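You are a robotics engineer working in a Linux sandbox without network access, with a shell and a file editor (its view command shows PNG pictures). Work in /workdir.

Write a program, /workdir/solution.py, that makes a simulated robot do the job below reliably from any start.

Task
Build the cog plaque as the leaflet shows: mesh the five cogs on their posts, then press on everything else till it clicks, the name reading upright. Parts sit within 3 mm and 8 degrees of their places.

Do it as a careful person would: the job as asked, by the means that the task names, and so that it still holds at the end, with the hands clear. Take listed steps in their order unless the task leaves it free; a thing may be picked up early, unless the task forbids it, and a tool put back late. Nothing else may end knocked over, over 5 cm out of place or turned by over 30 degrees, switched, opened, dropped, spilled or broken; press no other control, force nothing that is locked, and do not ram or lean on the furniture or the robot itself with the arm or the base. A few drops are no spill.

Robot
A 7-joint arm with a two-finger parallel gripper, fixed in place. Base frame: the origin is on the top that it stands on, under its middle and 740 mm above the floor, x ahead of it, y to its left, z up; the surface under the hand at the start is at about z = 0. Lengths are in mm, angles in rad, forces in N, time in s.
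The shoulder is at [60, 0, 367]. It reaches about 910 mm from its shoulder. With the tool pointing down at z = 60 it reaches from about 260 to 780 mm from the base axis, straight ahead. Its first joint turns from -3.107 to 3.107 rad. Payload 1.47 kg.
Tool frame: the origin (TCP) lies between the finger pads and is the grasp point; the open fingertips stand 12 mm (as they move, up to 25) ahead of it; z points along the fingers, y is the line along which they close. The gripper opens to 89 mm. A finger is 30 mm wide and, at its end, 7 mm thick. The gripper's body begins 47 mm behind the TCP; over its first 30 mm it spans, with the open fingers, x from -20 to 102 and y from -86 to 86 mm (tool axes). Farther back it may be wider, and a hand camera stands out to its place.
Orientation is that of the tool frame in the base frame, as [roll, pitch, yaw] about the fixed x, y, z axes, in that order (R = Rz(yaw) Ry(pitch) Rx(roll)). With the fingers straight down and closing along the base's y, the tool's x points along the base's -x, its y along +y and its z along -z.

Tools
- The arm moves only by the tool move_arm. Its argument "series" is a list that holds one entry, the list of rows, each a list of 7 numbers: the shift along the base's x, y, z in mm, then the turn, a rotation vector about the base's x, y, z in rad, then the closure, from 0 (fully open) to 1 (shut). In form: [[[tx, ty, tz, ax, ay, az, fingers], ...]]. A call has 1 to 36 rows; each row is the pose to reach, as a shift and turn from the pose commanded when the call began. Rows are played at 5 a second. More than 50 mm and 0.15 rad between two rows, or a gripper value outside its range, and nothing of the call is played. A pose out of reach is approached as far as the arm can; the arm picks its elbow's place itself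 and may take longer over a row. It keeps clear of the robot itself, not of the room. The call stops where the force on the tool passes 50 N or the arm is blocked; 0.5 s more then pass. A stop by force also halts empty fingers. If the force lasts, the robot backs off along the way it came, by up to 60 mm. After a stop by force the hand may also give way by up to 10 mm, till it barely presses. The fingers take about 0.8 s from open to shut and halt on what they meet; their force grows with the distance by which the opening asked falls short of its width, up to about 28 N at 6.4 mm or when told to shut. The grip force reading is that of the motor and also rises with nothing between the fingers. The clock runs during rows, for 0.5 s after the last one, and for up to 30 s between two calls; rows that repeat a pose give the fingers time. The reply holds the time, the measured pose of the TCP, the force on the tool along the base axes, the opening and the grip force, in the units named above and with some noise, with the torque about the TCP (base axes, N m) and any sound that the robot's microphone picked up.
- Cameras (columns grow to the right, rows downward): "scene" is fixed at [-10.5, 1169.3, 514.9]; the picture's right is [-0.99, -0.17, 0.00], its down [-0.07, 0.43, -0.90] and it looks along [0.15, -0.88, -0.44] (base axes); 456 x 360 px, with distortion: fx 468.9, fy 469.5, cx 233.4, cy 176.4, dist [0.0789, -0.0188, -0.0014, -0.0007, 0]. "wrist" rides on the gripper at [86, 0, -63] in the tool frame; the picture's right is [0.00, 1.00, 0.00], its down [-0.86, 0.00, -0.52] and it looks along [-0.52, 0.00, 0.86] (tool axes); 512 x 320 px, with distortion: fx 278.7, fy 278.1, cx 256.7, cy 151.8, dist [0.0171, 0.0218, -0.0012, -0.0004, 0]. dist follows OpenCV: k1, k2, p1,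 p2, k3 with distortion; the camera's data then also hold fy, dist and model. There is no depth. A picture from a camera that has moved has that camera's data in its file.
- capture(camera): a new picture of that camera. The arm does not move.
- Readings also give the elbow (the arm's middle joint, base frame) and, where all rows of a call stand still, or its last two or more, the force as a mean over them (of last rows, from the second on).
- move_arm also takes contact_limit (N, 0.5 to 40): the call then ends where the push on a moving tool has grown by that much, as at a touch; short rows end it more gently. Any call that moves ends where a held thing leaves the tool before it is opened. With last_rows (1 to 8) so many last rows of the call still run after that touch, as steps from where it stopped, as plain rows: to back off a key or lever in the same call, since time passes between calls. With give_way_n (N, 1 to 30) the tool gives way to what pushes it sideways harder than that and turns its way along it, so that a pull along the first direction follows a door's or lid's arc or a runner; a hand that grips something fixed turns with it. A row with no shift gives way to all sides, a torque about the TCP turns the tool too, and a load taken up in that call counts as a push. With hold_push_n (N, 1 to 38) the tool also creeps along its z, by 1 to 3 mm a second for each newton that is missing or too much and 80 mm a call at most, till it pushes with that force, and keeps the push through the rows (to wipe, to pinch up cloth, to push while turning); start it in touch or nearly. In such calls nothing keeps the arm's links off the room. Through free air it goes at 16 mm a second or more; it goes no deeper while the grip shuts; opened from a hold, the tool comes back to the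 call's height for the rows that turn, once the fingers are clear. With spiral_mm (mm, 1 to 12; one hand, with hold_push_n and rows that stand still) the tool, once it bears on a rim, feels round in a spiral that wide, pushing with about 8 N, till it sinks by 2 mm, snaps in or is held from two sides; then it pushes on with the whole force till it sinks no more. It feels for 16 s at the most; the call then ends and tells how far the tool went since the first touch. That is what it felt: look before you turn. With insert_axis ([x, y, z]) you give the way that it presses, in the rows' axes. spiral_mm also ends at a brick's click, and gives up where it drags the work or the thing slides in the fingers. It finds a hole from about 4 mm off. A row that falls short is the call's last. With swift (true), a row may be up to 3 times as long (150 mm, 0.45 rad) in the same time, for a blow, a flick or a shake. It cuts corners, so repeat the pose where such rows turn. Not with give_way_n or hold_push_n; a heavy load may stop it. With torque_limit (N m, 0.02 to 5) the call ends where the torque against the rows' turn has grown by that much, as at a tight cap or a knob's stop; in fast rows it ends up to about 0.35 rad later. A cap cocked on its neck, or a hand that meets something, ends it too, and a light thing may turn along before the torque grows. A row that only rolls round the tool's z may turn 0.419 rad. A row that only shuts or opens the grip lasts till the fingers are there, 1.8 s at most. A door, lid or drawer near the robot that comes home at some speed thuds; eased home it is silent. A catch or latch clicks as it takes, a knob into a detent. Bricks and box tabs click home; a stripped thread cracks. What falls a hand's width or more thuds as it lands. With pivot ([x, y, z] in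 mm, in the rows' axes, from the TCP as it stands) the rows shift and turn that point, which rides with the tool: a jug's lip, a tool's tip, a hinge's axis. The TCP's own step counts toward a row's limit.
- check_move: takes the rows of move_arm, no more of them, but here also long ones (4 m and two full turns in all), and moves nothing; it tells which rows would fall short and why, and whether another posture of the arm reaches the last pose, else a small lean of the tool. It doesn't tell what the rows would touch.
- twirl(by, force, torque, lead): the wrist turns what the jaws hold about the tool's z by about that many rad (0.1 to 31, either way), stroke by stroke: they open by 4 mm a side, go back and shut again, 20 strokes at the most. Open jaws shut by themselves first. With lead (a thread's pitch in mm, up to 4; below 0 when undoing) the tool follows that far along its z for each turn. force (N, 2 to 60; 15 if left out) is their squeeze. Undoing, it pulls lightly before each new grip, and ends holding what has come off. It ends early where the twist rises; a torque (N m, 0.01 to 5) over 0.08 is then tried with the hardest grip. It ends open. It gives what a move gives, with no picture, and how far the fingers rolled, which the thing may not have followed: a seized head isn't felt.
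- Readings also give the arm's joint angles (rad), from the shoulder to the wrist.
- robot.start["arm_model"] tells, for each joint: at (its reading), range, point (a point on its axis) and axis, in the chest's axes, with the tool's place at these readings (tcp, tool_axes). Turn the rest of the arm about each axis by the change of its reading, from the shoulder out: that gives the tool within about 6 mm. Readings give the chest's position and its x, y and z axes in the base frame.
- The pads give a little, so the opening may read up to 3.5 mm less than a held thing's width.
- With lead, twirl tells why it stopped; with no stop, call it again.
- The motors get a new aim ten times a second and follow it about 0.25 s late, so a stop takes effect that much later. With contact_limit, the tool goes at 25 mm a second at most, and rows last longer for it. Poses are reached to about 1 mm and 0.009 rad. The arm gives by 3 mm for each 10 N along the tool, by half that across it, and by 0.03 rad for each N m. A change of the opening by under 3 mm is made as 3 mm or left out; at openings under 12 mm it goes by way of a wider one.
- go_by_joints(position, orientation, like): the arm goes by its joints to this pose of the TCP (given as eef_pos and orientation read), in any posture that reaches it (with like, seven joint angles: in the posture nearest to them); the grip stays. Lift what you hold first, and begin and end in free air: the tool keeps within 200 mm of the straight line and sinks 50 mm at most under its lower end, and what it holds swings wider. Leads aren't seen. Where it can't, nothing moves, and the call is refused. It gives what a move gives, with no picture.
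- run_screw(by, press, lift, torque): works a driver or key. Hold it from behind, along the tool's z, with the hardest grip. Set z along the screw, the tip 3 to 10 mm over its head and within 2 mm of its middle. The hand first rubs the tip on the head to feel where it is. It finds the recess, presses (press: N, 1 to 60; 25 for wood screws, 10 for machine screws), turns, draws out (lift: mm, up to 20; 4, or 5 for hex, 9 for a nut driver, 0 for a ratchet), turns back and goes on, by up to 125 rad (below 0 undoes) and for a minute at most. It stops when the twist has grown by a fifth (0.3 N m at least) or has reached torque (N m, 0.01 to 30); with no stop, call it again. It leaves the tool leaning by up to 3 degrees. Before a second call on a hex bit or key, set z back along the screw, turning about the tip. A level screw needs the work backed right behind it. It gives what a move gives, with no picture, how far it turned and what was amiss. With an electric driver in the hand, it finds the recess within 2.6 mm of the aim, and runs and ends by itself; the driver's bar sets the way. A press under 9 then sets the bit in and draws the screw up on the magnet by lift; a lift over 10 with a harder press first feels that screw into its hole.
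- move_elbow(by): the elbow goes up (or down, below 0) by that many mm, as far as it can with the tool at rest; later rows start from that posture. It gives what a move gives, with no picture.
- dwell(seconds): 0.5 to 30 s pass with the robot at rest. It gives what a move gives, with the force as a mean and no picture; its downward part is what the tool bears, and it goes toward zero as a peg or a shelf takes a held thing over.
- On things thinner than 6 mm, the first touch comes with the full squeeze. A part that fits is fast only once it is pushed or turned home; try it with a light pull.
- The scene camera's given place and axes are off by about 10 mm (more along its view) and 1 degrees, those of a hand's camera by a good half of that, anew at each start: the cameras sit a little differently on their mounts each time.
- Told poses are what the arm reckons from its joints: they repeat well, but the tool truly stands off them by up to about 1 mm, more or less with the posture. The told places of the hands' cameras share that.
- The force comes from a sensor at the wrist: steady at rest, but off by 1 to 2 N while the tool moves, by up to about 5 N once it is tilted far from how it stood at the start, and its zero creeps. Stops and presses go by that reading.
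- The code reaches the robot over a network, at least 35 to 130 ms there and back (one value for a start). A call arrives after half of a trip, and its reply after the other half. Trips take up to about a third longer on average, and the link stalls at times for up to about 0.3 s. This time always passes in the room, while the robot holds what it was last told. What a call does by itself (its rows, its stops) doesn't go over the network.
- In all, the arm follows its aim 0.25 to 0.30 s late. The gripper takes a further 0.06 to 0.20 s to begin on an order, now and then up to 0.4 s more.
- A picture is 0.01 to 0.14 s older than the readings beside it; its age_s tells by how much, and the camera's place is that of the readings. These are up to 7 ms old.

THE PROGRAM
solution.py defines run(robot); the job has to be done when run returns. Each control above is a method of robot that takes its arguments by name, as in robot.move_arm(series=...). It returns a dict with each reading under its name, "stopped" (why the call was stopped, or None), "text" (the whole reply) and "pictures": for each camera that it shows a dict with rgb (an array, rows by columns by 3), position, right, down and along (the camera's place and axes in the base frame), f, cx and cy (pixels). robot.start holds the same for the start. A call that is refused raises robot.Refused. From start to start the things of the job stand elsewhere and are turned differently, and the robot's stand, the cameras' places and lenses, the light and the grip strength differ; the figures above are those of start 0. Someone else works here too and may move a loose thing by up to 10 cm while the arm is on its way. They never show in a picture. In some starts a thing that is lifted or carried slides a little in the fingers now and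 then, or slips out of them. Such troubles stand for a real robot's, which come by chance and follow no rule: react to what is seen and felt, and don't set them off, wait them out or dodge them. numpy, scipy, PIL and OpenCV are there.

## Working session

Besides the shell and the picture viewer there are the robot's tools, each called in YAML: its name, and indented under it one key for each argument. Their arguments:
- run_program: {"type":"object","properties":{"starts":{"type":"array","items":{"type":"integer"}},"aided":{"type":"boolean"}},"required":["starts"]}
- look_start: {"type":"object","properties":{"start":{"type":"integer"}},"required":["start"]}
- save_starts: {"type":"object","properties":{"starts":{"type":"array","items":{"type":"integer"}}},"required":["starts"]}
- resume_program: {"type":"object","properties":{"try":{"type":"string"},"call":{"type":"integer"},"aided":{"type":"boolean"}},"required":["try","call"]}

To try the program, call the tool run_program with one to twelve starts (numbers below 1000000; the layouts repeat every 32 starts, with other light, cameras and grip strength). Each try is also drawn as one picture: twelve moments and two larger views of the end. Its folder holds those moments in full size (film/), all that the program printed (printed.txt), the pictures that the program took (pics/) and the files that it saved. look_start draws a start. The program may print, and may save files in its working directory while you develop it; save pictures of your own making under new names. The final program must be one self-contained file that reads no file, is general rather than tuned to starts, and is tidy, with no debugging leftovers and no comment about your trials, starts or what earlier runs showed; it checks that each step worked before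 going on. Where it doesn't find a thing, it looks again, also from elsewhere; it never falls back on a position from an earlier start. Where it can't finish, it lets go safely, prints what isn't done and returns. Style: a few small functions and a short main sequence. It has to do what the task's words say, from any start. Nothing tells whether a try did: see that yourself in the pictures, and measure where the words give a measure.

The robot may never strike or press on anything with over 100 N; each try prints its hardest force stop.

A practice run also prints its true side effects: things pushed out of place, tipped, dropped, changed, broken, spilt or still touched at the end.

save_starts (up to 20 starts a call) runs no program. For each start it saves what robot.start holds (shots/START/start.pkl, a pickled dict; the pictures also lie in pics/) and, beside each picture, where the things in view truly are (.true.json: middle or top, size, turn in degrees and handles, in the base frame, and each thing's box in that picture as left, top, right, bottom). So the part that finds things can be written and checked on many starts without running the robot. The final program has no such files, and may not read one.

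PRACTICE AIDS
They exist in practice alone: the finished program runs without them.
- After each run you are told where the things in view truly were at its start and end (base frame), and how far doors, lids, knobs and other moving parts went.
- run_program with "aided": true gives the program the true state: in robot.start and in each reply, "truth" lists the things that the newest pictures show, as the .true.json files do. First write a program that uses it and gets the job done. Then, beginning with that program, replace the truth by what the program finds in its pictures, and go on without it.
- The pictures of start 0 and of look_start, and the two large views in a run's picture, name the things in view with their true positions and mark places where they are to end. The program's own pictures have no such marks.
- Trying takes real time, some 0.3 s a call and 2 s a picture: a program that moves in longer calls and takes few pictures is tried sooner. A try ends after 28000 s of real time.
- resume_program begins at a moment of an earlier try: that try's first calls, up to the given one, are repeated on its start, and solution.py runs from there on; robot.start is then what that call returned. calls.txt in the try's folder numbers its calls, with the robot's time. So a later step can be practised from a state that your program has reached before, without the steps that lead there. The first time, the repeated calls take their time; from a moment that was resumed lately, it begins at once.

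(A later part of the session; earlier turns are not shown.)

```bash
cd /workdir; cat src/80_act.py; cat src/85_main.py
```

```text
# ---------------------------------------------------------------- handling

def holds(arm, grip):
    return abs(arm.gap - grip.width + 0.4) < 2.2 if grip.firm else arm.gap > 8


def squeezed(kind, T, firm):
    """A part's pose in the tool's frame once the pads have centred it and, in a firm grip, set it square."""
    middle = apply(T, Z * np.mean(kind.band[1:]) if firm else kind.shape.middle)
    turn = np.cross(T[:3, 1] * np.sign(T[1, 1]), Y) if kind is NAME else np.cross(T[:3, 2], unit(T[:3, 2] * [1, 0, 1]))
    return pose(middle * [1, 0, 1], turn * firm) @ pose(-middle) @ T


def grasp(cell, part, grip, joints):
    """Shut the fingers on a part, after a last look that it is still there."""
    arm, kind = cell.arm, part.kind
    arm.fingers(grip.opening + 14)
    cell.travel(part.pose @ grip.pose @ pose(-Z * APPROACH), joints)
    shot = cell.photo()
    seen = refine(kind, [shot], part.pose, [2, 2, 0.2, 0.005, 0.005, 0.05], 3)
    log("last look", shot.n, round(agreement(kind, [shot], seen), 2), seen[:3, 3] - part.pose[:3, 3], err(kind, seen))
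    if Outline(kind, shot, part.pose).share > 0.45:
        if agreement(kind, [shot], seen) < 0.7 * kind.least or np.linalg.norm(seen[:3, 3] - part.pose[:3, 3]) > 4:
            raise Trouble(f"the {kind.name} is no longer where it was seen")
        part.pose = seen
    T = part.pose @ grip.pose
    arm.fingers(grip.opening)
    arm.line(T @ pose(-Z * 20))
    arm.line(T @ pose(-Z * 5), step=4, contact_limit=4)
    to_floor = clearance(carried(T, hand_balls(grip.opening)[:28]), cell.floor()) < 1.2
    arm.line(T @ pose(Z * 2.5 * to_floor), step=2, contact_limit=3)
    around = (inv(T) @ arm.pose)[2, 3] > (-3.5 if to_floor else -2.2)
    if around:
        arm.fingers(0)
    say(arm, f"short {-(inv(T) @ arm.pose)[2, 3]:.1f} shut")
    if not (around and holds(arm, grip)):
        part.misses += (T,)
        arm.fingers(grip.opening)
        arm.line(T @ pose(-Z * APPROACH), step=12)
        raise Trouble(f"the fingers did not get round the {kind.name}")


def release(arm):
    """Open the fingers a little and lift them clear."""
    arm.fingers(arm.gap + 6.4)
    arm.line(shifted(arm.pose, Z * 45), step=12)


def pick(cell, part, grip, joints):
    arm, kind = cell.arm, part.kind
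    grasp(cell, part, grip, joints)
    cell.loose.remove(part)
    cell.held = Part(kind, squeezed(kind, inv(arm.pose) @ part.pose, grip.firm), part.setbacks)
    cell.grip = replace(grip, pose=inv(cell.held.pose))
    arm.line(shifted(arm.pose, Z * LIFT), step=12)
    if not holds(arm, grip):
        raise Trouble(f"the {kind.name} has slipped out")


def check_hold(cell, shot):
    """Measure how the part sits between the fingers. Returns whether it is seen there."""
    arm, kind = cell.arm, cell.held.kind
    if not holds(arm, cell.grip):
        raise Trouble(f"the {kind.name} has slipped out")
    T = arm.pose @ inv(cell.grip.pose)
    across, sight = arm.pose[:3, 1], unit(apply(T, kind.shape.middle) - shot.eye)
    axes = block_diag(*(np.c_[np.cross(across, way), across, way] for way in (sight, T[:3, 2])))
    pads = apply(T, Z * np.mean(kind.band[1:]))
    tips = rad([0, 12, -12, 25, -25] if kind is PIN else [0])
    fits = [refine(kind, [shot], pose(pads, across * tip) @ pose(-pads) @ T, [2, 1.2, 0.1, 0.01, 0.03, 0.06], 3, axes) for tip in tips]
    scores = np.array([agreement(kind, [shot], fit) for fit in fits]) - 0.07 * (tips != 0)
    seen = fits[np.argmax(scores)]
    log("in hand", shot.n, (scores * 100).astype(int), (seen[:3, 3] - T[:3, 3]) @ axes[:3, :3], np.degrees(turn_of(seen @ inv(T))) @ axes[3:, 3:], err(kind, seen))
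    if scores.max() > 0.55 * kind.least:
        cell.held.pose = inv(arm.pose) @ seen
    return scores.max() > 0.55 * kind.least


def let_go(cell):
    """Leave the held part where it is. Returns the part."""
    part, cell.held = cell.held, None
    part.pose = cell.arm.pose @ part.pose
    cell.loose.append(part)
    release(cell.arm)
    return part


def set_down(cell):
    """Put the held part on a free spot of the mat."""
    arm = cell.arm
    found = rest_landing(cell, cell.held, cell.grip, (*DROPS, 16))
    if found is None:
        raise Trouble(f"there is no place to set the {cell.held.kind.name} down")
    end, joints = found
    cell.travel(shifted(end, Z * 30) @ inv(cell.held.pose), joints)
    if cell.grip.firm:
        check_hold(cell, cell.photo())
    arm.line(shifted(end, Z * 14) @ inv(cell.held.pose))
    arm.line(shifted(end, -Z * 12) @ inv(cell.held.pose), step=2, contact_limit=3)
    say(arm, f"set down {(arm.pose @ cell.held.pose)[2, 3] - end[2, 3]:.1f}")
    let_go(cell)


def drag(cell, part):
    """Draw a part that cannot be gripped towards more room, with the shut fingertips resting on it."""
    arm, blocks = cell.arm, [block.slim() for block in cell.obstacles(but=part)]
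    points = apply(part.pose, part.kind.shape.points)
    top = points[points[:, 2] > points[:, 2].max() - 0.5].mean(0)
    around = [block for block in blocks if block.pose[2, 3] + block.half[2] > points[:, 2].min() + 2]
    room = [sum(clearance(np.r_[part.middle + way * far, 0][None], around) for far in (8, 16, 28, 45)) for way in heading(YAWS)]
    for way in np.roll(heading(YAWS)[np.argsort(room)[::-1][:9]], -2 * (part.setbacks // 2), axis=0):
        if found := touch_landing(cell, top, blocks, way * 36):
            T, joints = found
            arm.fingers(0)
            cell.travel(shifted(T, Z * 35), joints)
            arm.line(shifted(T, Z * 8))
            arm.line(shifted(T, -Z * 4), step=2, contact_limit=3)
            say(arm, f"drag {way} touch {arm.pose[2, 3] - T[2, 3]:.1f}")
            arm.line(shifted(arm.pose, way * 36), step=3, hold_push_n=3, insert_axis=[0, 0, -1])
            say(arm, "dragged")
            arm.line(shifted(arm.pose, Z * 40), step=12)
            part.pose = shifted(part.pose, way * 18)
            return
    raise Trouble(f"the {part.kind.name} cannot be reached")


def free_hand(cell):
    """Empty the hand after a step that went wrong."""
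    arm = cell.arm
    if cell.held and arm.gap > 3:
        with suppress(Trouble):
            set_down(cell)
    if cell.held and arm.gap > 3:
        arm.line(shifted(arm.pose, -Z * arm.pose[2, 3]), step=5, contact_limit=3)
    if cell.held:
        part = let_go(cell)
        part.pose = resting(part.kind, part.middle, 0, 0, cell.floor())


# ---------------------------------------------------------------- fitting parts

def push(cell, force, **options):
    return cell.arm.line(cell.arm.pose, rest=2, hold_push_n=force, insert_axis=[0, 0, -1], **options)


def off_seat(cell, seat):
    """How far the held part's foot is beside its place, and how far above it."""
    x, y, z = (inv(cell.plaque @ seat.pose) @ cell.arm.pose @ cell.held.pose)[:3, 3]
    return np.hypot(x, y), z


def hover(cell, seat):
    """Bring the held part over its seat, making sure of the hold and of the plaque. Returns the pose to go for."""
    for checked in (False, True):
        found = seat_landing(cell, cell.held, seat)
        if found is None:
            raise Trouble(f"the {seat.kind.name} cannot be brought to its place as it is held")
        end, joints = found
        cell.travel(shifted(end, Z * (seat.rise - seat.left + HOVER)) @ inv(cell.held.pose), joints)
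        shot = cell.photo()
        if not check_hold(cell, shot) and cell.held.setbacks < 3:
            raise Trouble(f"the {seat.kind.name} does not sit well in the fingers")
        if checked or plaque_is_steady(cell, shot):
            return end
        find_plaque_again(cell)


def engage(cell, seat):
    """Feel the held part onto its post or into its hole."""
    arm, clicks = cell.arm, cell.arm.clicks
    for width in (3.5, 5):
        mouth = shifted(hover(cell, seat), Z * (seat.rise - seat.left))
        arm.line(shifted(mouth, Z * 3) @ inv(cell.held.pose), step=4, contact_limit=4)
        if holds(arm, cell.grip):
            push(cell, 5, spiral_mm=width)
        beside, above = off_seat(cell, seat)
        say(arm, f"engage beside {beside:.1f} above {above:.1f} {v6(inv(mouth) @ arm.pose @ cell.held.pose)}")
        if arm.clicks > clicks or holds(arm, cell.grip) and beside < 4.5 and above < seat.rise - 2.3:
            return
        arm.line(shifted(arm.pose, Z * (seat.rise + HOVER - above)), step=6)
    raise Trouble(f"the {seat.kind.name} does not find its place")


def mesh(cell, seat):
    """Turn a cog that stands on its neighbour's teeth until it drops between them."""
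    arm = cell.arm
    for share in (0.25, -0.5, 0.75, -0.35, -0.3, None):
        if off_seat(cell, seat)[1] < 2.5:
            return
        if share:
            foot = (arm.pose @ cell.held.pose)[:3, 3]
            arm.line(pose(foot + Z * 2.5, Z * share * 2 * np.pi / seat.kind.teeth) @ pose(-foot) @ arm.pose)
            push(cell, 4, spiral_mm=1)
            say(arm, f"mesh {off_seat(cell, seat)}")
    arm.line(shifted(arm.pose, Z * (seat.rise + 5)), step=6)
    raise Trouble(f"the {seat.kind.name} does not mesh")


def seen_in_seat(cell, seat, part, least, rises=(0,)):
    """The pose in which a picture shows a part in its seat; Trouble if it is not there or shows better higher up."""
    kind, shot, home = seat.kind, cell.photo(), cell.plaque @ seat.pose
    T = home @ pose(Z * seat.left / 2, Z * yaw_of(inv(home) @ part.pose))
    spread = [0.7, 0.7, 0.3, 0.005, 0.005, 0.1] if kind.teeth else [0.7, 0.7, 1.5, 0.05, 0.05, 0.05]
    fits = [refine(kind, [shot], shifted(T, Z * rise), spread, 2.5) for rise in rises]
    scores = [agreement(kind, [shot], fit) for fit in fits]
    log("in seat", shot.n, (np.array(scores) * 100).astype(int), v6(inv(T) @ fits[0]), err(kind, fits[0]))
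    if scores[0] < max(least * kind.least, max(scores) - 0.1):
        raise Trouble(f"the {kind.name} does not stand in its place")
    return fits[0]


def push_till_click(cell, forces, clicks, **options):
    """Push ever harder until a further click is heard, then ease off."""
    for force in forces:
        if cell.arm.clicks <= clicks:
            push(cell, force, **options)
            say(cell.arm, f"push {force}")
    cell.arm.line(shifted(cell.arm.pose, Z * max(0.3 * cell.arm.force[2], 0)))


def press(cell, seat, part, clicks):
    """Press a part that stands in its seat home with the shut fingertips, which give way sideways so that the push is straight."""
    arm, kind = cell.arm, seat.kind
    found = touch_landing(cell, apply(cell.plaque @ seat.pose, Z * kind.shape.levels[-1]), cell.obstacles(but=part))
    if found is None:
        raise Trouble(f"there is no room to press the {kind.name}")
    T, joints = found
    arm.fingers(0)
    cell.travel(shifted(T, Z * 35), joints)
    seen_in_seat(cell, seat, part, 0.8)
    arm.line(shifted(T, Z * 10))
    arm.line(shifted(T, -Z * 4), step=3, contact_limit=3)
    say(arm, f"touch {arm.pose[2, 3] - T[2, 3]:.1f}")
    push_till_click(cell, (8, 14, 20, 26, 33), clicks, give_way_n=1)
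    arm.line(shifted(arm.pose, Z * 35), step=12)
    if arm.clicks <= clicks:
        raise Trouble(f"the {kind.name} does not click")


def seat_part(cell, seat):
    """Fit the held part. Returns it, with its pose on the plaque."""
    arm, kind, clicks = cell.arm, seat.kind, cell.arm.clicks
    engage(cell, seat)
    if kind.teeth:
        mesh(cell, seat)
    elif kind is not PIN:
        push_till_click(cell, (12, 18), clicks)
    part = let_go(cell)
    if kind.teeth:
        part.pose = seen_in_seat(cell, seat, part, 0.5, (0, 5))
    elif arm.clicks <= clicks:
        press(cell, seat, part, clicks)
    cell.loose.remove(part)
    return Part(kind, pose(seat.pose[:3, 3], Z * yaw_of(inv(cell.plaque) @ part.pose)))


def twist(cell, handle, axis, angle):
    """Take a fitted part and turn it about an upright axis."""
    arm, part, blocks = cell.arm, Part(handle.kind, cell.plaque @ handle.pose), cell.obstacles(but=handle)
    turns = np.array([pose(axis, Z * angle * share) @ pose(-axis) for share in np.linspace(0, 1, 12)])
    for grip in sorted(firm_grips(part, blocks, True), key=lambda grip: grip.cost):
        T = part.pose @ grip.pose
        if clearance(carried(turns @ T, hand_balls(grip.width + 6)), blocks).min() > 0:
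            joints = cell.posture([T @ pose(-Z * APPROACH), T, turns[-1] @ T], blocks)
            if joints is not None:
                grasp(cell, part, grip, joints)
                arm.play(turns @ arm.pose, contact_limit=15)
                say(arm, f"twisted {np.degrees(angle):.0f}")
                return release(arm)
    raise Trouble(f"the {part.kind.name} cannot be gripped")


# ---------------------------------------------------------------- the job

STEPS = ([(kind, kind.post) for kind in COGS] + [(KNOB, BRASS.post)] + [(CAP, kind.post) for kind in COGS]
         + [(PIN, hole) for hole in HOLES] + [(DIAL, DIAL_AT), (NAME, NAME_AT)])
ANY_TURN, NO_TURN = rad(np.arange(0, 360, 10)), np.zeros(1)


def cog_seat(cell, kind):
    """A cog's seat, with its teeth turned to fall between those of the cog before it."""
    if kind is BRASS:
        return Seat(kind, pose([*kind.post, COG_SEAT]), NO_TURN, POST_TOP - COG_SEAT)
    before = cell.fitted[STEPS[COGS.index(kind) - 1]]
    x, y = np.subtract(kind.post, before.kind.post)
    line = np.arctan2(y, x)
    turn = line + np.pi - (np.pi - before.kind.teeth * (line - yaw_of(before.pose))) / kind.teeth
    return Seat(kind, pose([*kind.post, COG_SEAT], Z * turn), np.arange(kind.teeth) * 2 * np.pi / kind.teeth, POST_TOP - COG_SEAT)


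def seat_for(cell, kind, place):
    if kind.teeth:
        return cog_seat(cell, kind)
    if kind is KNOB:
        brass = cell.fitted[BRASS, place]
        read_turn(cell, brass)
        return Seat(kind, brass.pose @ KNOB_ON_BRASS, ANY_TURN, CRANK_TOP - KNOB_ON_BRASS[2, 3], 1)
    if kind is CAP:
        return Seat(kind, pose([*place, CAP_SEAT]), ANY_TURN, POST_TOP - CAP_SEAT)
    if kind is PIN:
        return Seat(kind, pose([*place, -PIN_SHANK]), ANY_TURN, PIN_SHANK, 4, rad(11))
    return Seat(kind, pose([*place, 0]), NO_TURN, PEG_TOP)


def install(cell, kind, place):
    """Fit one part, setting it down and taking it anew where its grip does not serve or something goes wrong."""
    for _ in range(10):
        try:
            log("==", kind.name, place, cell.arm.reply["t"])
            seat = seat_for(cell, kind, place)
            part = locate(cell, kind)
            if part is None:
                return print(f"No loose {kind.name} is found.")
            part.setbacks += 1
            found = choose_grip(cell, part, seat)
            if found is None:
                drag(cell, part)
                continue
            grip, joints, direct = found
            log("at", part.middle, "tilt", tilt_deg(part.pose), "yaw", round(np.degrees(yaw_of(part.pose)), 1), "key", np.degrees(grip.key), inv(grip.pose)[:3, 3], round(grip.width), round(grip.opening), "direct" if direct else "stage" if grip.firm else "loose", err(kind, part.pose))
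            pick(cell, part, grip, joints)
            if direct:
                cell.fitted[kind, place] = seat_part(cell, seat)
                return None
            cell.held.setbacks -= 2
            set_down(cell)
        except Trouble as trouble:
            print(f"Trying again: {trouble}.")
            free_hand(cell)
    return print(f"The {kind.name} could not be fitted.")


def straighten(cell, kind, place):
    """Turn the crank or the dial, which spin on their posts, until it points as in the leaflet. Returns whether it does."""
    handle, part = cell.fitted[kind, place], cell.fitted[BRASS if kind is KNOB else kind, place]
    for _ in range(8):
        try:
            off = read_turn(cell, part)
            if kind is KNOB:
                handle.pose = part.pose @ KNOB_ON_BRASS
            if abs(off) < rad(3.5):
                return True
            twist(cell, handle, apply(cell.plaque, [*place, 0]), -np.clip(off, -0.8, 0.8))
        except Trouble as trouble:
            print(f"Trying again: {trouble}.")
    return False


def shows(shot, kind, T):
    """Whether a picture shows a part at a pose, and the name plate with its name upright."""
    fit = refine(kind, [shot], T, [1, 1, 0.5, 0.005, 0.005, 0.05], 2.5)
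    log("shows", shot.n, kind.name, round(agreement(kind, [shot], fit) / kind.least, 2))
    return agreement(kind, [shot], fit) > 0.6 * kind.least and not (kind is NAME and underline([shot], fit))


def inspect(cell):
    """Look over the plaque from well above it, and count the pressed-on parts that are not in their places as loose again."""
    cell.arm.fingers(FULL_GAP)
    overview = cell.look(cell.plaque[:3, 3], 230, yaw_of(cell.plaque) + np.pi / 2, rad(15))
    for step, part in list(cell.fitted.items()):
        kind, T = part.kind, cell.plaque @ part.pose
        if not (kind.teeth or shows(overview, kind, T) or shows(top_view(cell, T[:3, 3]), kind, T)):
            del cell.fitted[step]
            cell.loose.append(Part(kind, T))


def build(cell):
    """Go through the steps that are still open. Nothing is pressed on before all the cogs are in."""
    for kind, place in [step for step in STEPS if step not in cell.fitted]:
        install(cell, kind, place)
        if kind.teeth and (kind, place) not in cell.fitted:
            return
        if kind is KNOB and (kind, place) in cell.fitted:
            straighten(cell, kind, place)


def run(robot):
    cell = Cell(robot)
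    try:
        get_bearings(cell)
        log("bearings", cell.arm.reply["t"], v6(cell.arm.mount), v6(cell.plaque), cell.sheet is not None)
        survey(cell)
        log("survey", cell.arm.reply["t"], len(cell.loose))
        for _ in range(2):
            if len(cell.fitted) < len(STEPS):
                build(cell)
                inspect(cell)
        for kind, place in cell.fitted:
            if kind in (KNOB, DIAL) and not straighten(cell, kind, place):
                print(f"Not done: the {kind.name} does not point as in the leaflet.")
    except Trouble as trouble:
        print(f"Stopped: {trouble}.")
        free_hand(cell)
        cell.arm.line(shifted(cell.arm.pose, Z * 60))
    undone = [kind.name for kind, place in STEPS if (kind, place) not in cell.fitted]
    print(f"Not fitted: {', '.join(undone)}." if undone else "All parts are fitted.")
    final_look(cell)
```

```bash
cd /workdir; cat src/10_base.py src/20_camera.py src/30_plaque.py src/40_room.py
```

```text
"""Build the cog plaque: five meshed cogs, crank knob, rose caps, pearl pins, dial and name plate.

Lengths are in mm. A pose is a 4x4 matrix. The plaque's frame has its origin in the middle of its
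face, x to the reader's right and y towards the leaflet. A part's frame has its origin in the middle
of its foot and z along its axis.
"""
from contextlib import suppress
from copy import copy
from dataclasses import dataclass, replace
from functools import cache
from itertools import product

import cv2
import numpy as np
from scipy import ndimage
from scipy.linalg import block_diag
from scipy.optimize import least_squares
from scipy.spatial.transform import Rotation

X, Y, Z = np.eye(3)
rad = np.radians


class Trouble(Exception):
    """A step did not work out."""


# ---------------------------------------------------------------- poses

def pose(at=(0, 0, 0), turn=(0, 0, 0)):
    """The pose with this origin and this rotation vector."""
    T = np.eye(4)
    T[:3, :3] = cv2.Rodrigues(np.array(turn, float))[0]
    T[:3, 3] = at
    return T


def inv(T):
    return np.linalg.inv(T)


def apply(T, points):
    return np.asarray(points, float) @ T[:3, :3].T + T[:3, 3]


def turn_of(T):
    return Rotation.from_matrix(T[..., :3, :3]).as_rotvec()


def yaw_of(T):
    return np.arctan2(T[1, 0], T[0, 0])


def shifted(T, by):
    """The pose moved along the base's axes."""
    return pose(by) @ T


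def heading(angle):
    angle = np.asarray(angle, float)
    return np.stack([np.cos(angle), np.sin(angle), 0 * angle], -1)


def unit(v):
    return v / np.maximum(np.linalg.norm(v, axis=-1, keepdims=True), 1e-9)


def wrap(angle, period=2 * np.pi):
    return (angle + period / 2) % period - period / 2


def hand_pose(at, yaw, tilt=0.0):
    """Fingers down, the camera's side facing yaw; a tilt above 0 raises the camera's side."""
    return pose(at, Z * yaw) @ np.diag([1.0, -1, -1, 1]) @ pose(turn=Y * tilt)


# ---------------------------------------------------------------- pictures

class Shot:
    """One picture and the camera that took it. mount is the correction of the camera's told pose."""

    def __init__(self, picture, mount=np.eye(4)):
        self.rgb = np.asarray(picture["rgb"]).astype(np.float32)
        axes = np.array([picture["right"], picture["down"], picture["along"]], float).T
        self.told = pose(picture["position"], Rotation.from_matrix(axes).as_rotvec())
        self.focal = np.array([picture["f"], picture.get("fy", picture["f"])])
        self.middle = np.array([picture["cx"], picture["cy"]])
        self.dist = np.array(picture.get("dist", np.zeros(5)), float)
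        self.size = np.array(self.rgb.shape[1::-1])
        self.hidden, self.layers = np.zeros(self.rgb.shape[:2], np.uint8), {}
        self.remount(mount)

    def remount(self, mount):
        self.pose = self.told @ mount
        self.eye = self.pose[:3, 3]

    def project(self, points):
        c = (np.asarray(points, float) - self.eye) @ self.pose[:3, :3]
        ideal = c[..., :2] / np.maximum(c[..., 2:], 1.0)
        x, y = np.clip(ideal[..., 0], -1.05, 1.05), np.clip(ideal[..., 1], -0.75, 0.75)
        k1, k2, p1, p2, k3 = self.dist
        r = x * x + y * y
        gain = r * (k1 + r * (k2 + r * k3))
        bend = np.stack([x * gain + 2 * p1 * x * y + p2 * (r + 2 * x * x), y * gain + 2 * p2 * x * y + p1 * (r + 2 * y * y)], -1)
        return (ideal + bend) * self.focal + self.middle

    def sees(self, pixels, border=2):
        inside = ((pixels >= border) & (pixels <= self.size - 1 - border)).all(-1)
        at = np.clip(np.round(pixels), 0, self.size - 1).astype(int)
        return inside & (self.hidden[at[..., 1], at[..., 0]] == 0)

    def flatten(self, plane, half, step):
        """The picture as a map of a pose's xy plane (rows along y), and where that map is valid."""
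        xs, ys = (np.arange(-round(h / step), round(h / step) + 1) * step for h in half)
        pixels = self.project(apply(plane, np.stack(np.broadcast_arrays(xs, ys[:, None], 0.0), -1)))
        return sample(self.rgb, pixels), self.sees(pixels)

    def grain(self, point):
        """The size of a pixel at this point."""
        return np.linalg.norm(point - self.eye) / self.focal[0]


def sample(image, pixels):
    return cv2.remap(image, pixels.astype(np.float32), None, cv2.INTER_LINEAR, borderMode=cv2.BORDER_REPLICATE)


def blur(image, sigma):
    return cv2.GaussianBlur(image, (0, 0), sigma)


def peak(score):
    """The highest value of a map and its column and row, to a fraction of a cell."""
    _, best, _, (u, v) = cv2.minMaxLoc(score)
    at = np.array([u, v], float)
    if 0 < u < score.shape[1] - 1 and 0 < v < score.shape[0] - 1:
        for k, (low, high) in enumerate([score[v, [u - 1, u + 1]], score[[v - 1, v + 1], u]]):
            at[k] += 0.5 * (high - low) / max(2 * best - low - high, 1e-9)
    return best, at


# ---------------------------------------------------------------- the plaque

PLAQUE_HALF = (130, 85)
PLAQUE_TOP = 20.0
PAPER = np.array([1.03, 1, 0.84])
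HOLES = [(-116, -70), (-116, 70), (116, 70), (116, -70)]
DIAL_AT, NAME_AT = (64.2, -52), (-14, -56)
MARKS = ([(x, y, 9) for x, y in HOLES] + [(x, y, 11) for x in (-97, 97) for y in (-72, 72)]
         + [(x, 66, 14) for x in (-66, -30, 6, 42, 72)] + [(*DIAL_AT, 22)]
         + [(x, y, 8) for x in (-41, 13) for y in (-45, -69)])


def draw_plaque(step=0.125, half=(160, 115)):
    """The red channel of the bare plaque on its mat, seen from above."""
    x = np.arange(-half[0], half[0] + step / 2, step, dtype=np.float32)[None, :]
    y = np.arange(-half[1], half[1] + step / 2, step, dtype=np.float32)[:, None]
    face = np.where((abs(x) < PLAQUE_HALF[0]) & (abs(y) < PLAQUE_HALF[1]), 72, 100).astype(np.float32)
    face[(abs(x) < 102.5) & (abs(y) < 78.5)] = 220
    frame = np.maximum(abs(x) - 100.05, abs(y) - 76.05)
    face[(abs(wrap(x, 12)) / 5.6 + abs(wrap(y - 55, 16)) / 8 < 1) & (y > 47) & (frame < 0)] = 150
    face[abs(frame) < 0.75] = 120
    u, v = abs(x - NAME_AT[0]) - 27, abs(y - NAME_AT[1]) - 11
    face[abs(np.hypot(np.maximum(u, 0), np.maximum(v, 0)) - 2.9) < 0.3] = 130
    face[abs(np.hypot(x - DIAL_AT[0], y - DIAL_AT[1]) - 18.8) < 0.3] = 130
    face[np.hypot(abs(x) - HOLES[2][0], abs(y) - HOLES[2][1]) < 2.75] = 15
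    return blur(face, 1.5)[::4, ::4]


FACE, FACE_STEP = draw_plaque(), 0.5


def detail(red, sigma):
    """An image without its slow changes of light."""
    level = np.log(red + 25)
    return blur(level, sigma / 4) - blur(level, sigma)


def find_plaque(shot, around, half, step, yaws=rad(np.arange(0, 360, 3))):
    """The pose at which the plaque fits a picture best, and how well, from -1 to 1."""
    plane = pose(around)
    rgb, valid = shot.flatten(plane, (half, half), step)
    level = np.log(rgb[..., 0] + 25)
    seen = np.where(valid, level, np.median(level)) + np.random.default_rng(0).normal(0, 0.05, level.shape)
    model = blur(np.log(FACE + 25), 0.6 * step / FACE_STEP)
    n = round(170 / step)
    cells = np.stack(np.broadcast_arrays(np.arange(-n, n + 1), np.arange(-n, n + 1)[:, None], 0), -1)
    best = (-1, None)
    for yaw in yaws:
        local = apply(pose(turn=-Z * yaw), cells * step)[..., :2]
        pattern = sample(model, local / FACE_STEP + np.array(FACE.shape[::-1]) // 2)
        inside = (abs(local) < np.add(PLAQUE_HALF, 12)).all(-1)
        pattern = (pattern - pattern[inside].mean()) * inside
        window = inside.astype(np.float32)
        match, total, power = (cv2.matchTemplate(image.astype(np.float32), kernel, cv2.TM_CCORR)
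                               for image, kernel in ((seen, pattern), (seen - 5, window), ((seen - 5) ** 2, window)))
        spread = np.sqrt(np.maximum(power - total ** 2 / window.sum(), 1) * (pattern ** 2).sum())
        score, at = peak((match / spread).astype(np.float32))
        if score > best[0]:
            best = (score, plane @ pose([*((at + n - round(half / step)) * step), 0], Z * yaw))
    return best[1], best[0]


def find_marks(shot, plaque, reach):
    """The printed marks and holes that a picture shows: their places on the plaque and their pixels."""
    middle = np.array(FACE.shape[::-1]) // 2
    rgb, valid = shot.flatten(plaque, middle * FACE_STEP, FACE_STEP)
    seen = detail(rgb[..., 0], 5)
    places, pixels = [], []
    for x, y, half in MARKS:
        u, v = middle + np.round(np.array([x, y]) / FACE_STEP).astype(int)
        n, m = round(half / FACE_STEP), round((half + reach) / FACE_STEP)
        if not valid[v - n - 4:v + n + 5, u - n - 4:u + n + 5].all():
            continue
        place = np.array([*((np.array([u, v]) - middle) * FACE_STEP), 0])
        soft = 0.7 * shot.grain(apply(plaque, place)) / FACE_STEP
        pattern = detail(blur(FACE[v - n - 16:v + n + 17, u - n - 16:u + n + 17], soft), 5)[16:-16, 16:-16]
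        score, at = peak(cv2.matchTemplate(seen[v - m:v + m + 1, u - m:u + m + 1], pattern, cv2.TM_CCOEFF_NORMED))
        if score > 0.68 and abs(at - (m - n)).max() < m - n:
            places.append(place)
            pixels.append(shot.project(apply(plaque, place + [*((at - (m - n)) * FACE_STEP), 0])))
    return np.reshape(places, (-1, 3)), np.reshape(pixels, (-1, 2))


def tempered(errors, scale):
    """Errors as a fit should weigh them: those far beyond the scale count less."""
    return np.sign(errors) * scale * np.sqrt(np.log1p((errors / scale) ** 2))


def fit_plaque(shot, plaque, reaches=(4, 2)):
    """The plaque's pose as this picture shows it, or None if too few of its marks agree."""
    for reach in reaches:
        places, pixels = find_marks(shot, plaque, reach)
        if len(places) < 3:
            return None

        def moved(v):
            return plaque @ pose(v[:3], Z * v[3] / 100)

        fit = least_squares(lambda v: np.r_[(shot.project(apply(moved(v), places)) - pixels).ravel(), v[2:] * 0.15],
                            np.zeros(4), loss="cauchy", f_scale=0.5)
        plaque = moved(fit.x)
    agreeing = np.linalg.norm(fit.fun[:-2].reshape(-1, 2), axis=1) < 1.2
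    return plaque if agreeing.sum() >= max(3, 0.6 * len(agreeing)) else None


def refind_plaque(shot, plaque):
    """The plaque's pose, where it may be a few centimetres and degrees off the given one; None if it is not seen."""
    yaws = yaw_of(plaque) + rad(np.arange(-4, 5, 2))
    tries = [find_plaque(shot, plaque[:3, 3] + Z * up, 210, 1.5, yaws) for up in (-14, -7, 0, 7, 14)]
    return fit_plaque(shot, max(tries, key=lambda found: found[1])[0], (5, 4, 2))


def adjust(shots, marks, plaque):
    """The camera's mount and the plaque's pose that agree best with the marks found in some pictures."""
    def unpack(v):
        return pose(v[:3], v[3:6] / 100), plaque @ pose(v[6:9], Z * v[9] / 100)

    def misfit(v, scale):
        mount, where = unpack(v)
        for shot in shots:
            shot.remount(mount)
        errors = [(shot.project(apply(where, places)) - pixels).ravel() for shot, (places, pixels) in zip(shots, marks)]
        return np.r_[tempered(np.concatenate(errors), scale), v[:3] * 0.06, v[3:6] * 0.4, (where[2, 3] - PLAQUE_TOP) * 6]

    best = np.zeros(10)
    for scale in (20, 3, 0.7):
        best = least_squares(misfit, best, args=[scale]).x
    return unpack(best)


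def calibrate(shots, plaque):
    """The hand camera's mount and the plaque's pose, from pictures of the plaque taken from several sides."""
    mount, used, marks = np.eye(4), [], []
    for shot in shots:
        shot.remount(mount)
        seen = refind_plaque(shot, plaque)
        if seen is not None:
            used, marks = used + [shot], marks + [find_marks(shot, seen, 3)]
            mount, plaque = adjust(used, marks, plaque)
    for reach in (4, 2):
        for shot in shots:
            shot.remount(mount)
        marks = [find_marks(shot, plaque, reach) for shot in shots]
        if sum(len(places) >= 6 for places, _ in marks) < len(shots) - 2:
            raise Trouble("the plaque's print is not seen well enough")
        mount, plaque = adjust(shots, marks, plaque)
    return mount, plaque

# ---------------------------------------------------------------- obstacles

class Block:
    """A box from z = low to high in a pose; with a radius its upright edges are rounded, up to a cylinder."""

    def __init__(self, T, half, low, high, radius=0.0, margin=0.0):
        self.pose = T @ pose(Z * (low + high) / 2)
        self.half, self.radius, self.margin = np.array([*half, (high - low) / 2]), radius, margin

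    def distance(self, points):
        q = abs((points - self.pose[:3, 3]) @ self.pose[:3, :3]) - self.half
        flat = np.hypot(np.maximum(q[..., 0], 0), np.maximum(q[..., 1], 0)) + np.minimum(q[..., :2].max(-1), 0) - self.radius
        return np.hypot(np.maximum(flat, 0), np.maximum(q[..., 2], 0)) + np.minimum(np.maximum(flat, q[..., 2]), 0)

    def slim(self):
        """The block with hardly any margin."""
        block = copy(self)
        block.margin = min(self.margin, 1)
        return block

    def skin(self):
        """Points that span the block."""
        steps = [np.linspace(-h, h, int(h / 15) + 2) for h in self.half]
        corners = np.stack(np.meshgrid(*steps), -1).reshape(-1, 1, 3)
        points = (corners + self.radius * heading(np.arange(16) * np.pi / 8)).reshape(-1, 3)
        return apply(self.pose, np.unique(points.round(3), axis=0))


def rod(T, radius, low, high, margin=0.0):
    return Block(T, (0, 0), low, high, radius, margin)


def rooms(balls, blocks):
    """The room, up to 30 mm, that each block leaves to each set of balls (x, y, z, radius)."""
    room = np.full((len(blocks),) + balls.shape[:-2], 30.0)
    middle = balls[..., :3].mean(tuple(range(balls.ndim - 2)))
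    spread = (np.linalg.norm(balls[..., :3] - middle, axis=-1) + balls[..., 3]).reshape(-1, len(middle)).max(0)
    for k, block in enumerate(blocks):
        near = balls[..., block.distance(middle) < spread + block.margin + 30, :]
        room[k] = (block.distance(near[..., :3]) - near[..., 3] - block.margin).min(-1, initial=30)
    return room


def clearance(balls, blocks):
    return rooms(balls, blocks).min(0, initial=30)


def carried(poses, balls):
    """A set of balls at each of several poses."""
    poses = np.asarray(poses)
    centres = balls[:, :3] @ poses[..., :3, :3].swapaxes(-1, -2) + poses[..., None, :3, 3]
    return np.concatenate([centres, np.broadcast_to(balls[:, 3:], centres.shape[:-1] + (1,))], -1)


def hide(shot, hulls, grow=1):
    """Mark as hidden the pixels that some sets of points span, and so many pixels around them."""
    for points in hulls:
        points = points[(points - shot.eye) @ shot.pose[:3, 2] > 15]
        if len(points) > 2:
            outline = cv2.convexHull(np.round(shot.project(points)).astype(np.int32))
            cv2.fillConvexPoly(shot.hidden, outline, 1)
            cv2.polylines(shot.hidden, [outline], True, 1, 2 * grow + 1)


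COLUMN = rod(pose([60, 0, 0]), 52, 100, 420, 5)
STAND = [rod(pose(), 123, 0, 72, 5), Block(pose([0, 44, 0]), (139, 175), 72, 104, margin=5), COLUMN,
         rod(pose([-90, 180, 0]), 32, 100, 1200, 10)]
MAT_HALF, MAT_TOP = (380, 130), 6.0
RAIL_AT, RAIL_TOP = 345, 18.0
SHEET_HALF, SHEET_LEAN = (210, 149), rad(63)


SHEET_PICTURES = [(0.55, [(-178, 0), (-73, -17), (-89, -78), (-197, -59)]),
                  (0.15, [(-45, 19), (61, 1), (46, -60), (-61, -40)]),
                  (0.05, [(74, 15), (197, 15), (197, -67), (74, -67)])]


def sheet_pose(mat, x, y, yaw=0.0):
    """The middle of the leaflet's sheet, when the middle of its foot stands at this place by the mat."""
    return mat @ pose([x, y, 0], Z * yaw) @ pose(turn=X * SHEET_LEAN) @ pose([0, SHEET_HALF[1], 0])


def find_sheet(shot, mat, step=2.5):
    """The leaflet's pose, from the three dark pictures in its lower row, and how well they fit."""
    pattern = np.ones((45, 169), np.float32)
    for shade, corners in SHEET_PICTURES:
        cv2.fillConvexPoly(pattern, np.round(np.add(corners, (210, 85)) / step).astype(np.int32), shade)
    pattern = blur(pattern, 1.2)
    best = (-1, None)
    for foot in range(135, 211, 5):
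        for yaw in rad(np.arange(-12, 13, 2)):
            middle = sheet_pose(mat, 0, foot, yaw)
            rgb, valid = shot.flatten(middle @ pose([0, -87, 0]), (330, 55), step)
            level = np.log(rgb.mean(2) + 25)
            seen = np.where(valid, level, np.median(level)).astype(np.float32)
            score, at = peak(cv2.matchTemplate(seen, pattern, cv2.TM_CCOEFF_NORMED))
            if score > best[0]:
                best = (score, middle @ pose(X * (at[0] * step - 120)))
    return best[1], best[0]
```

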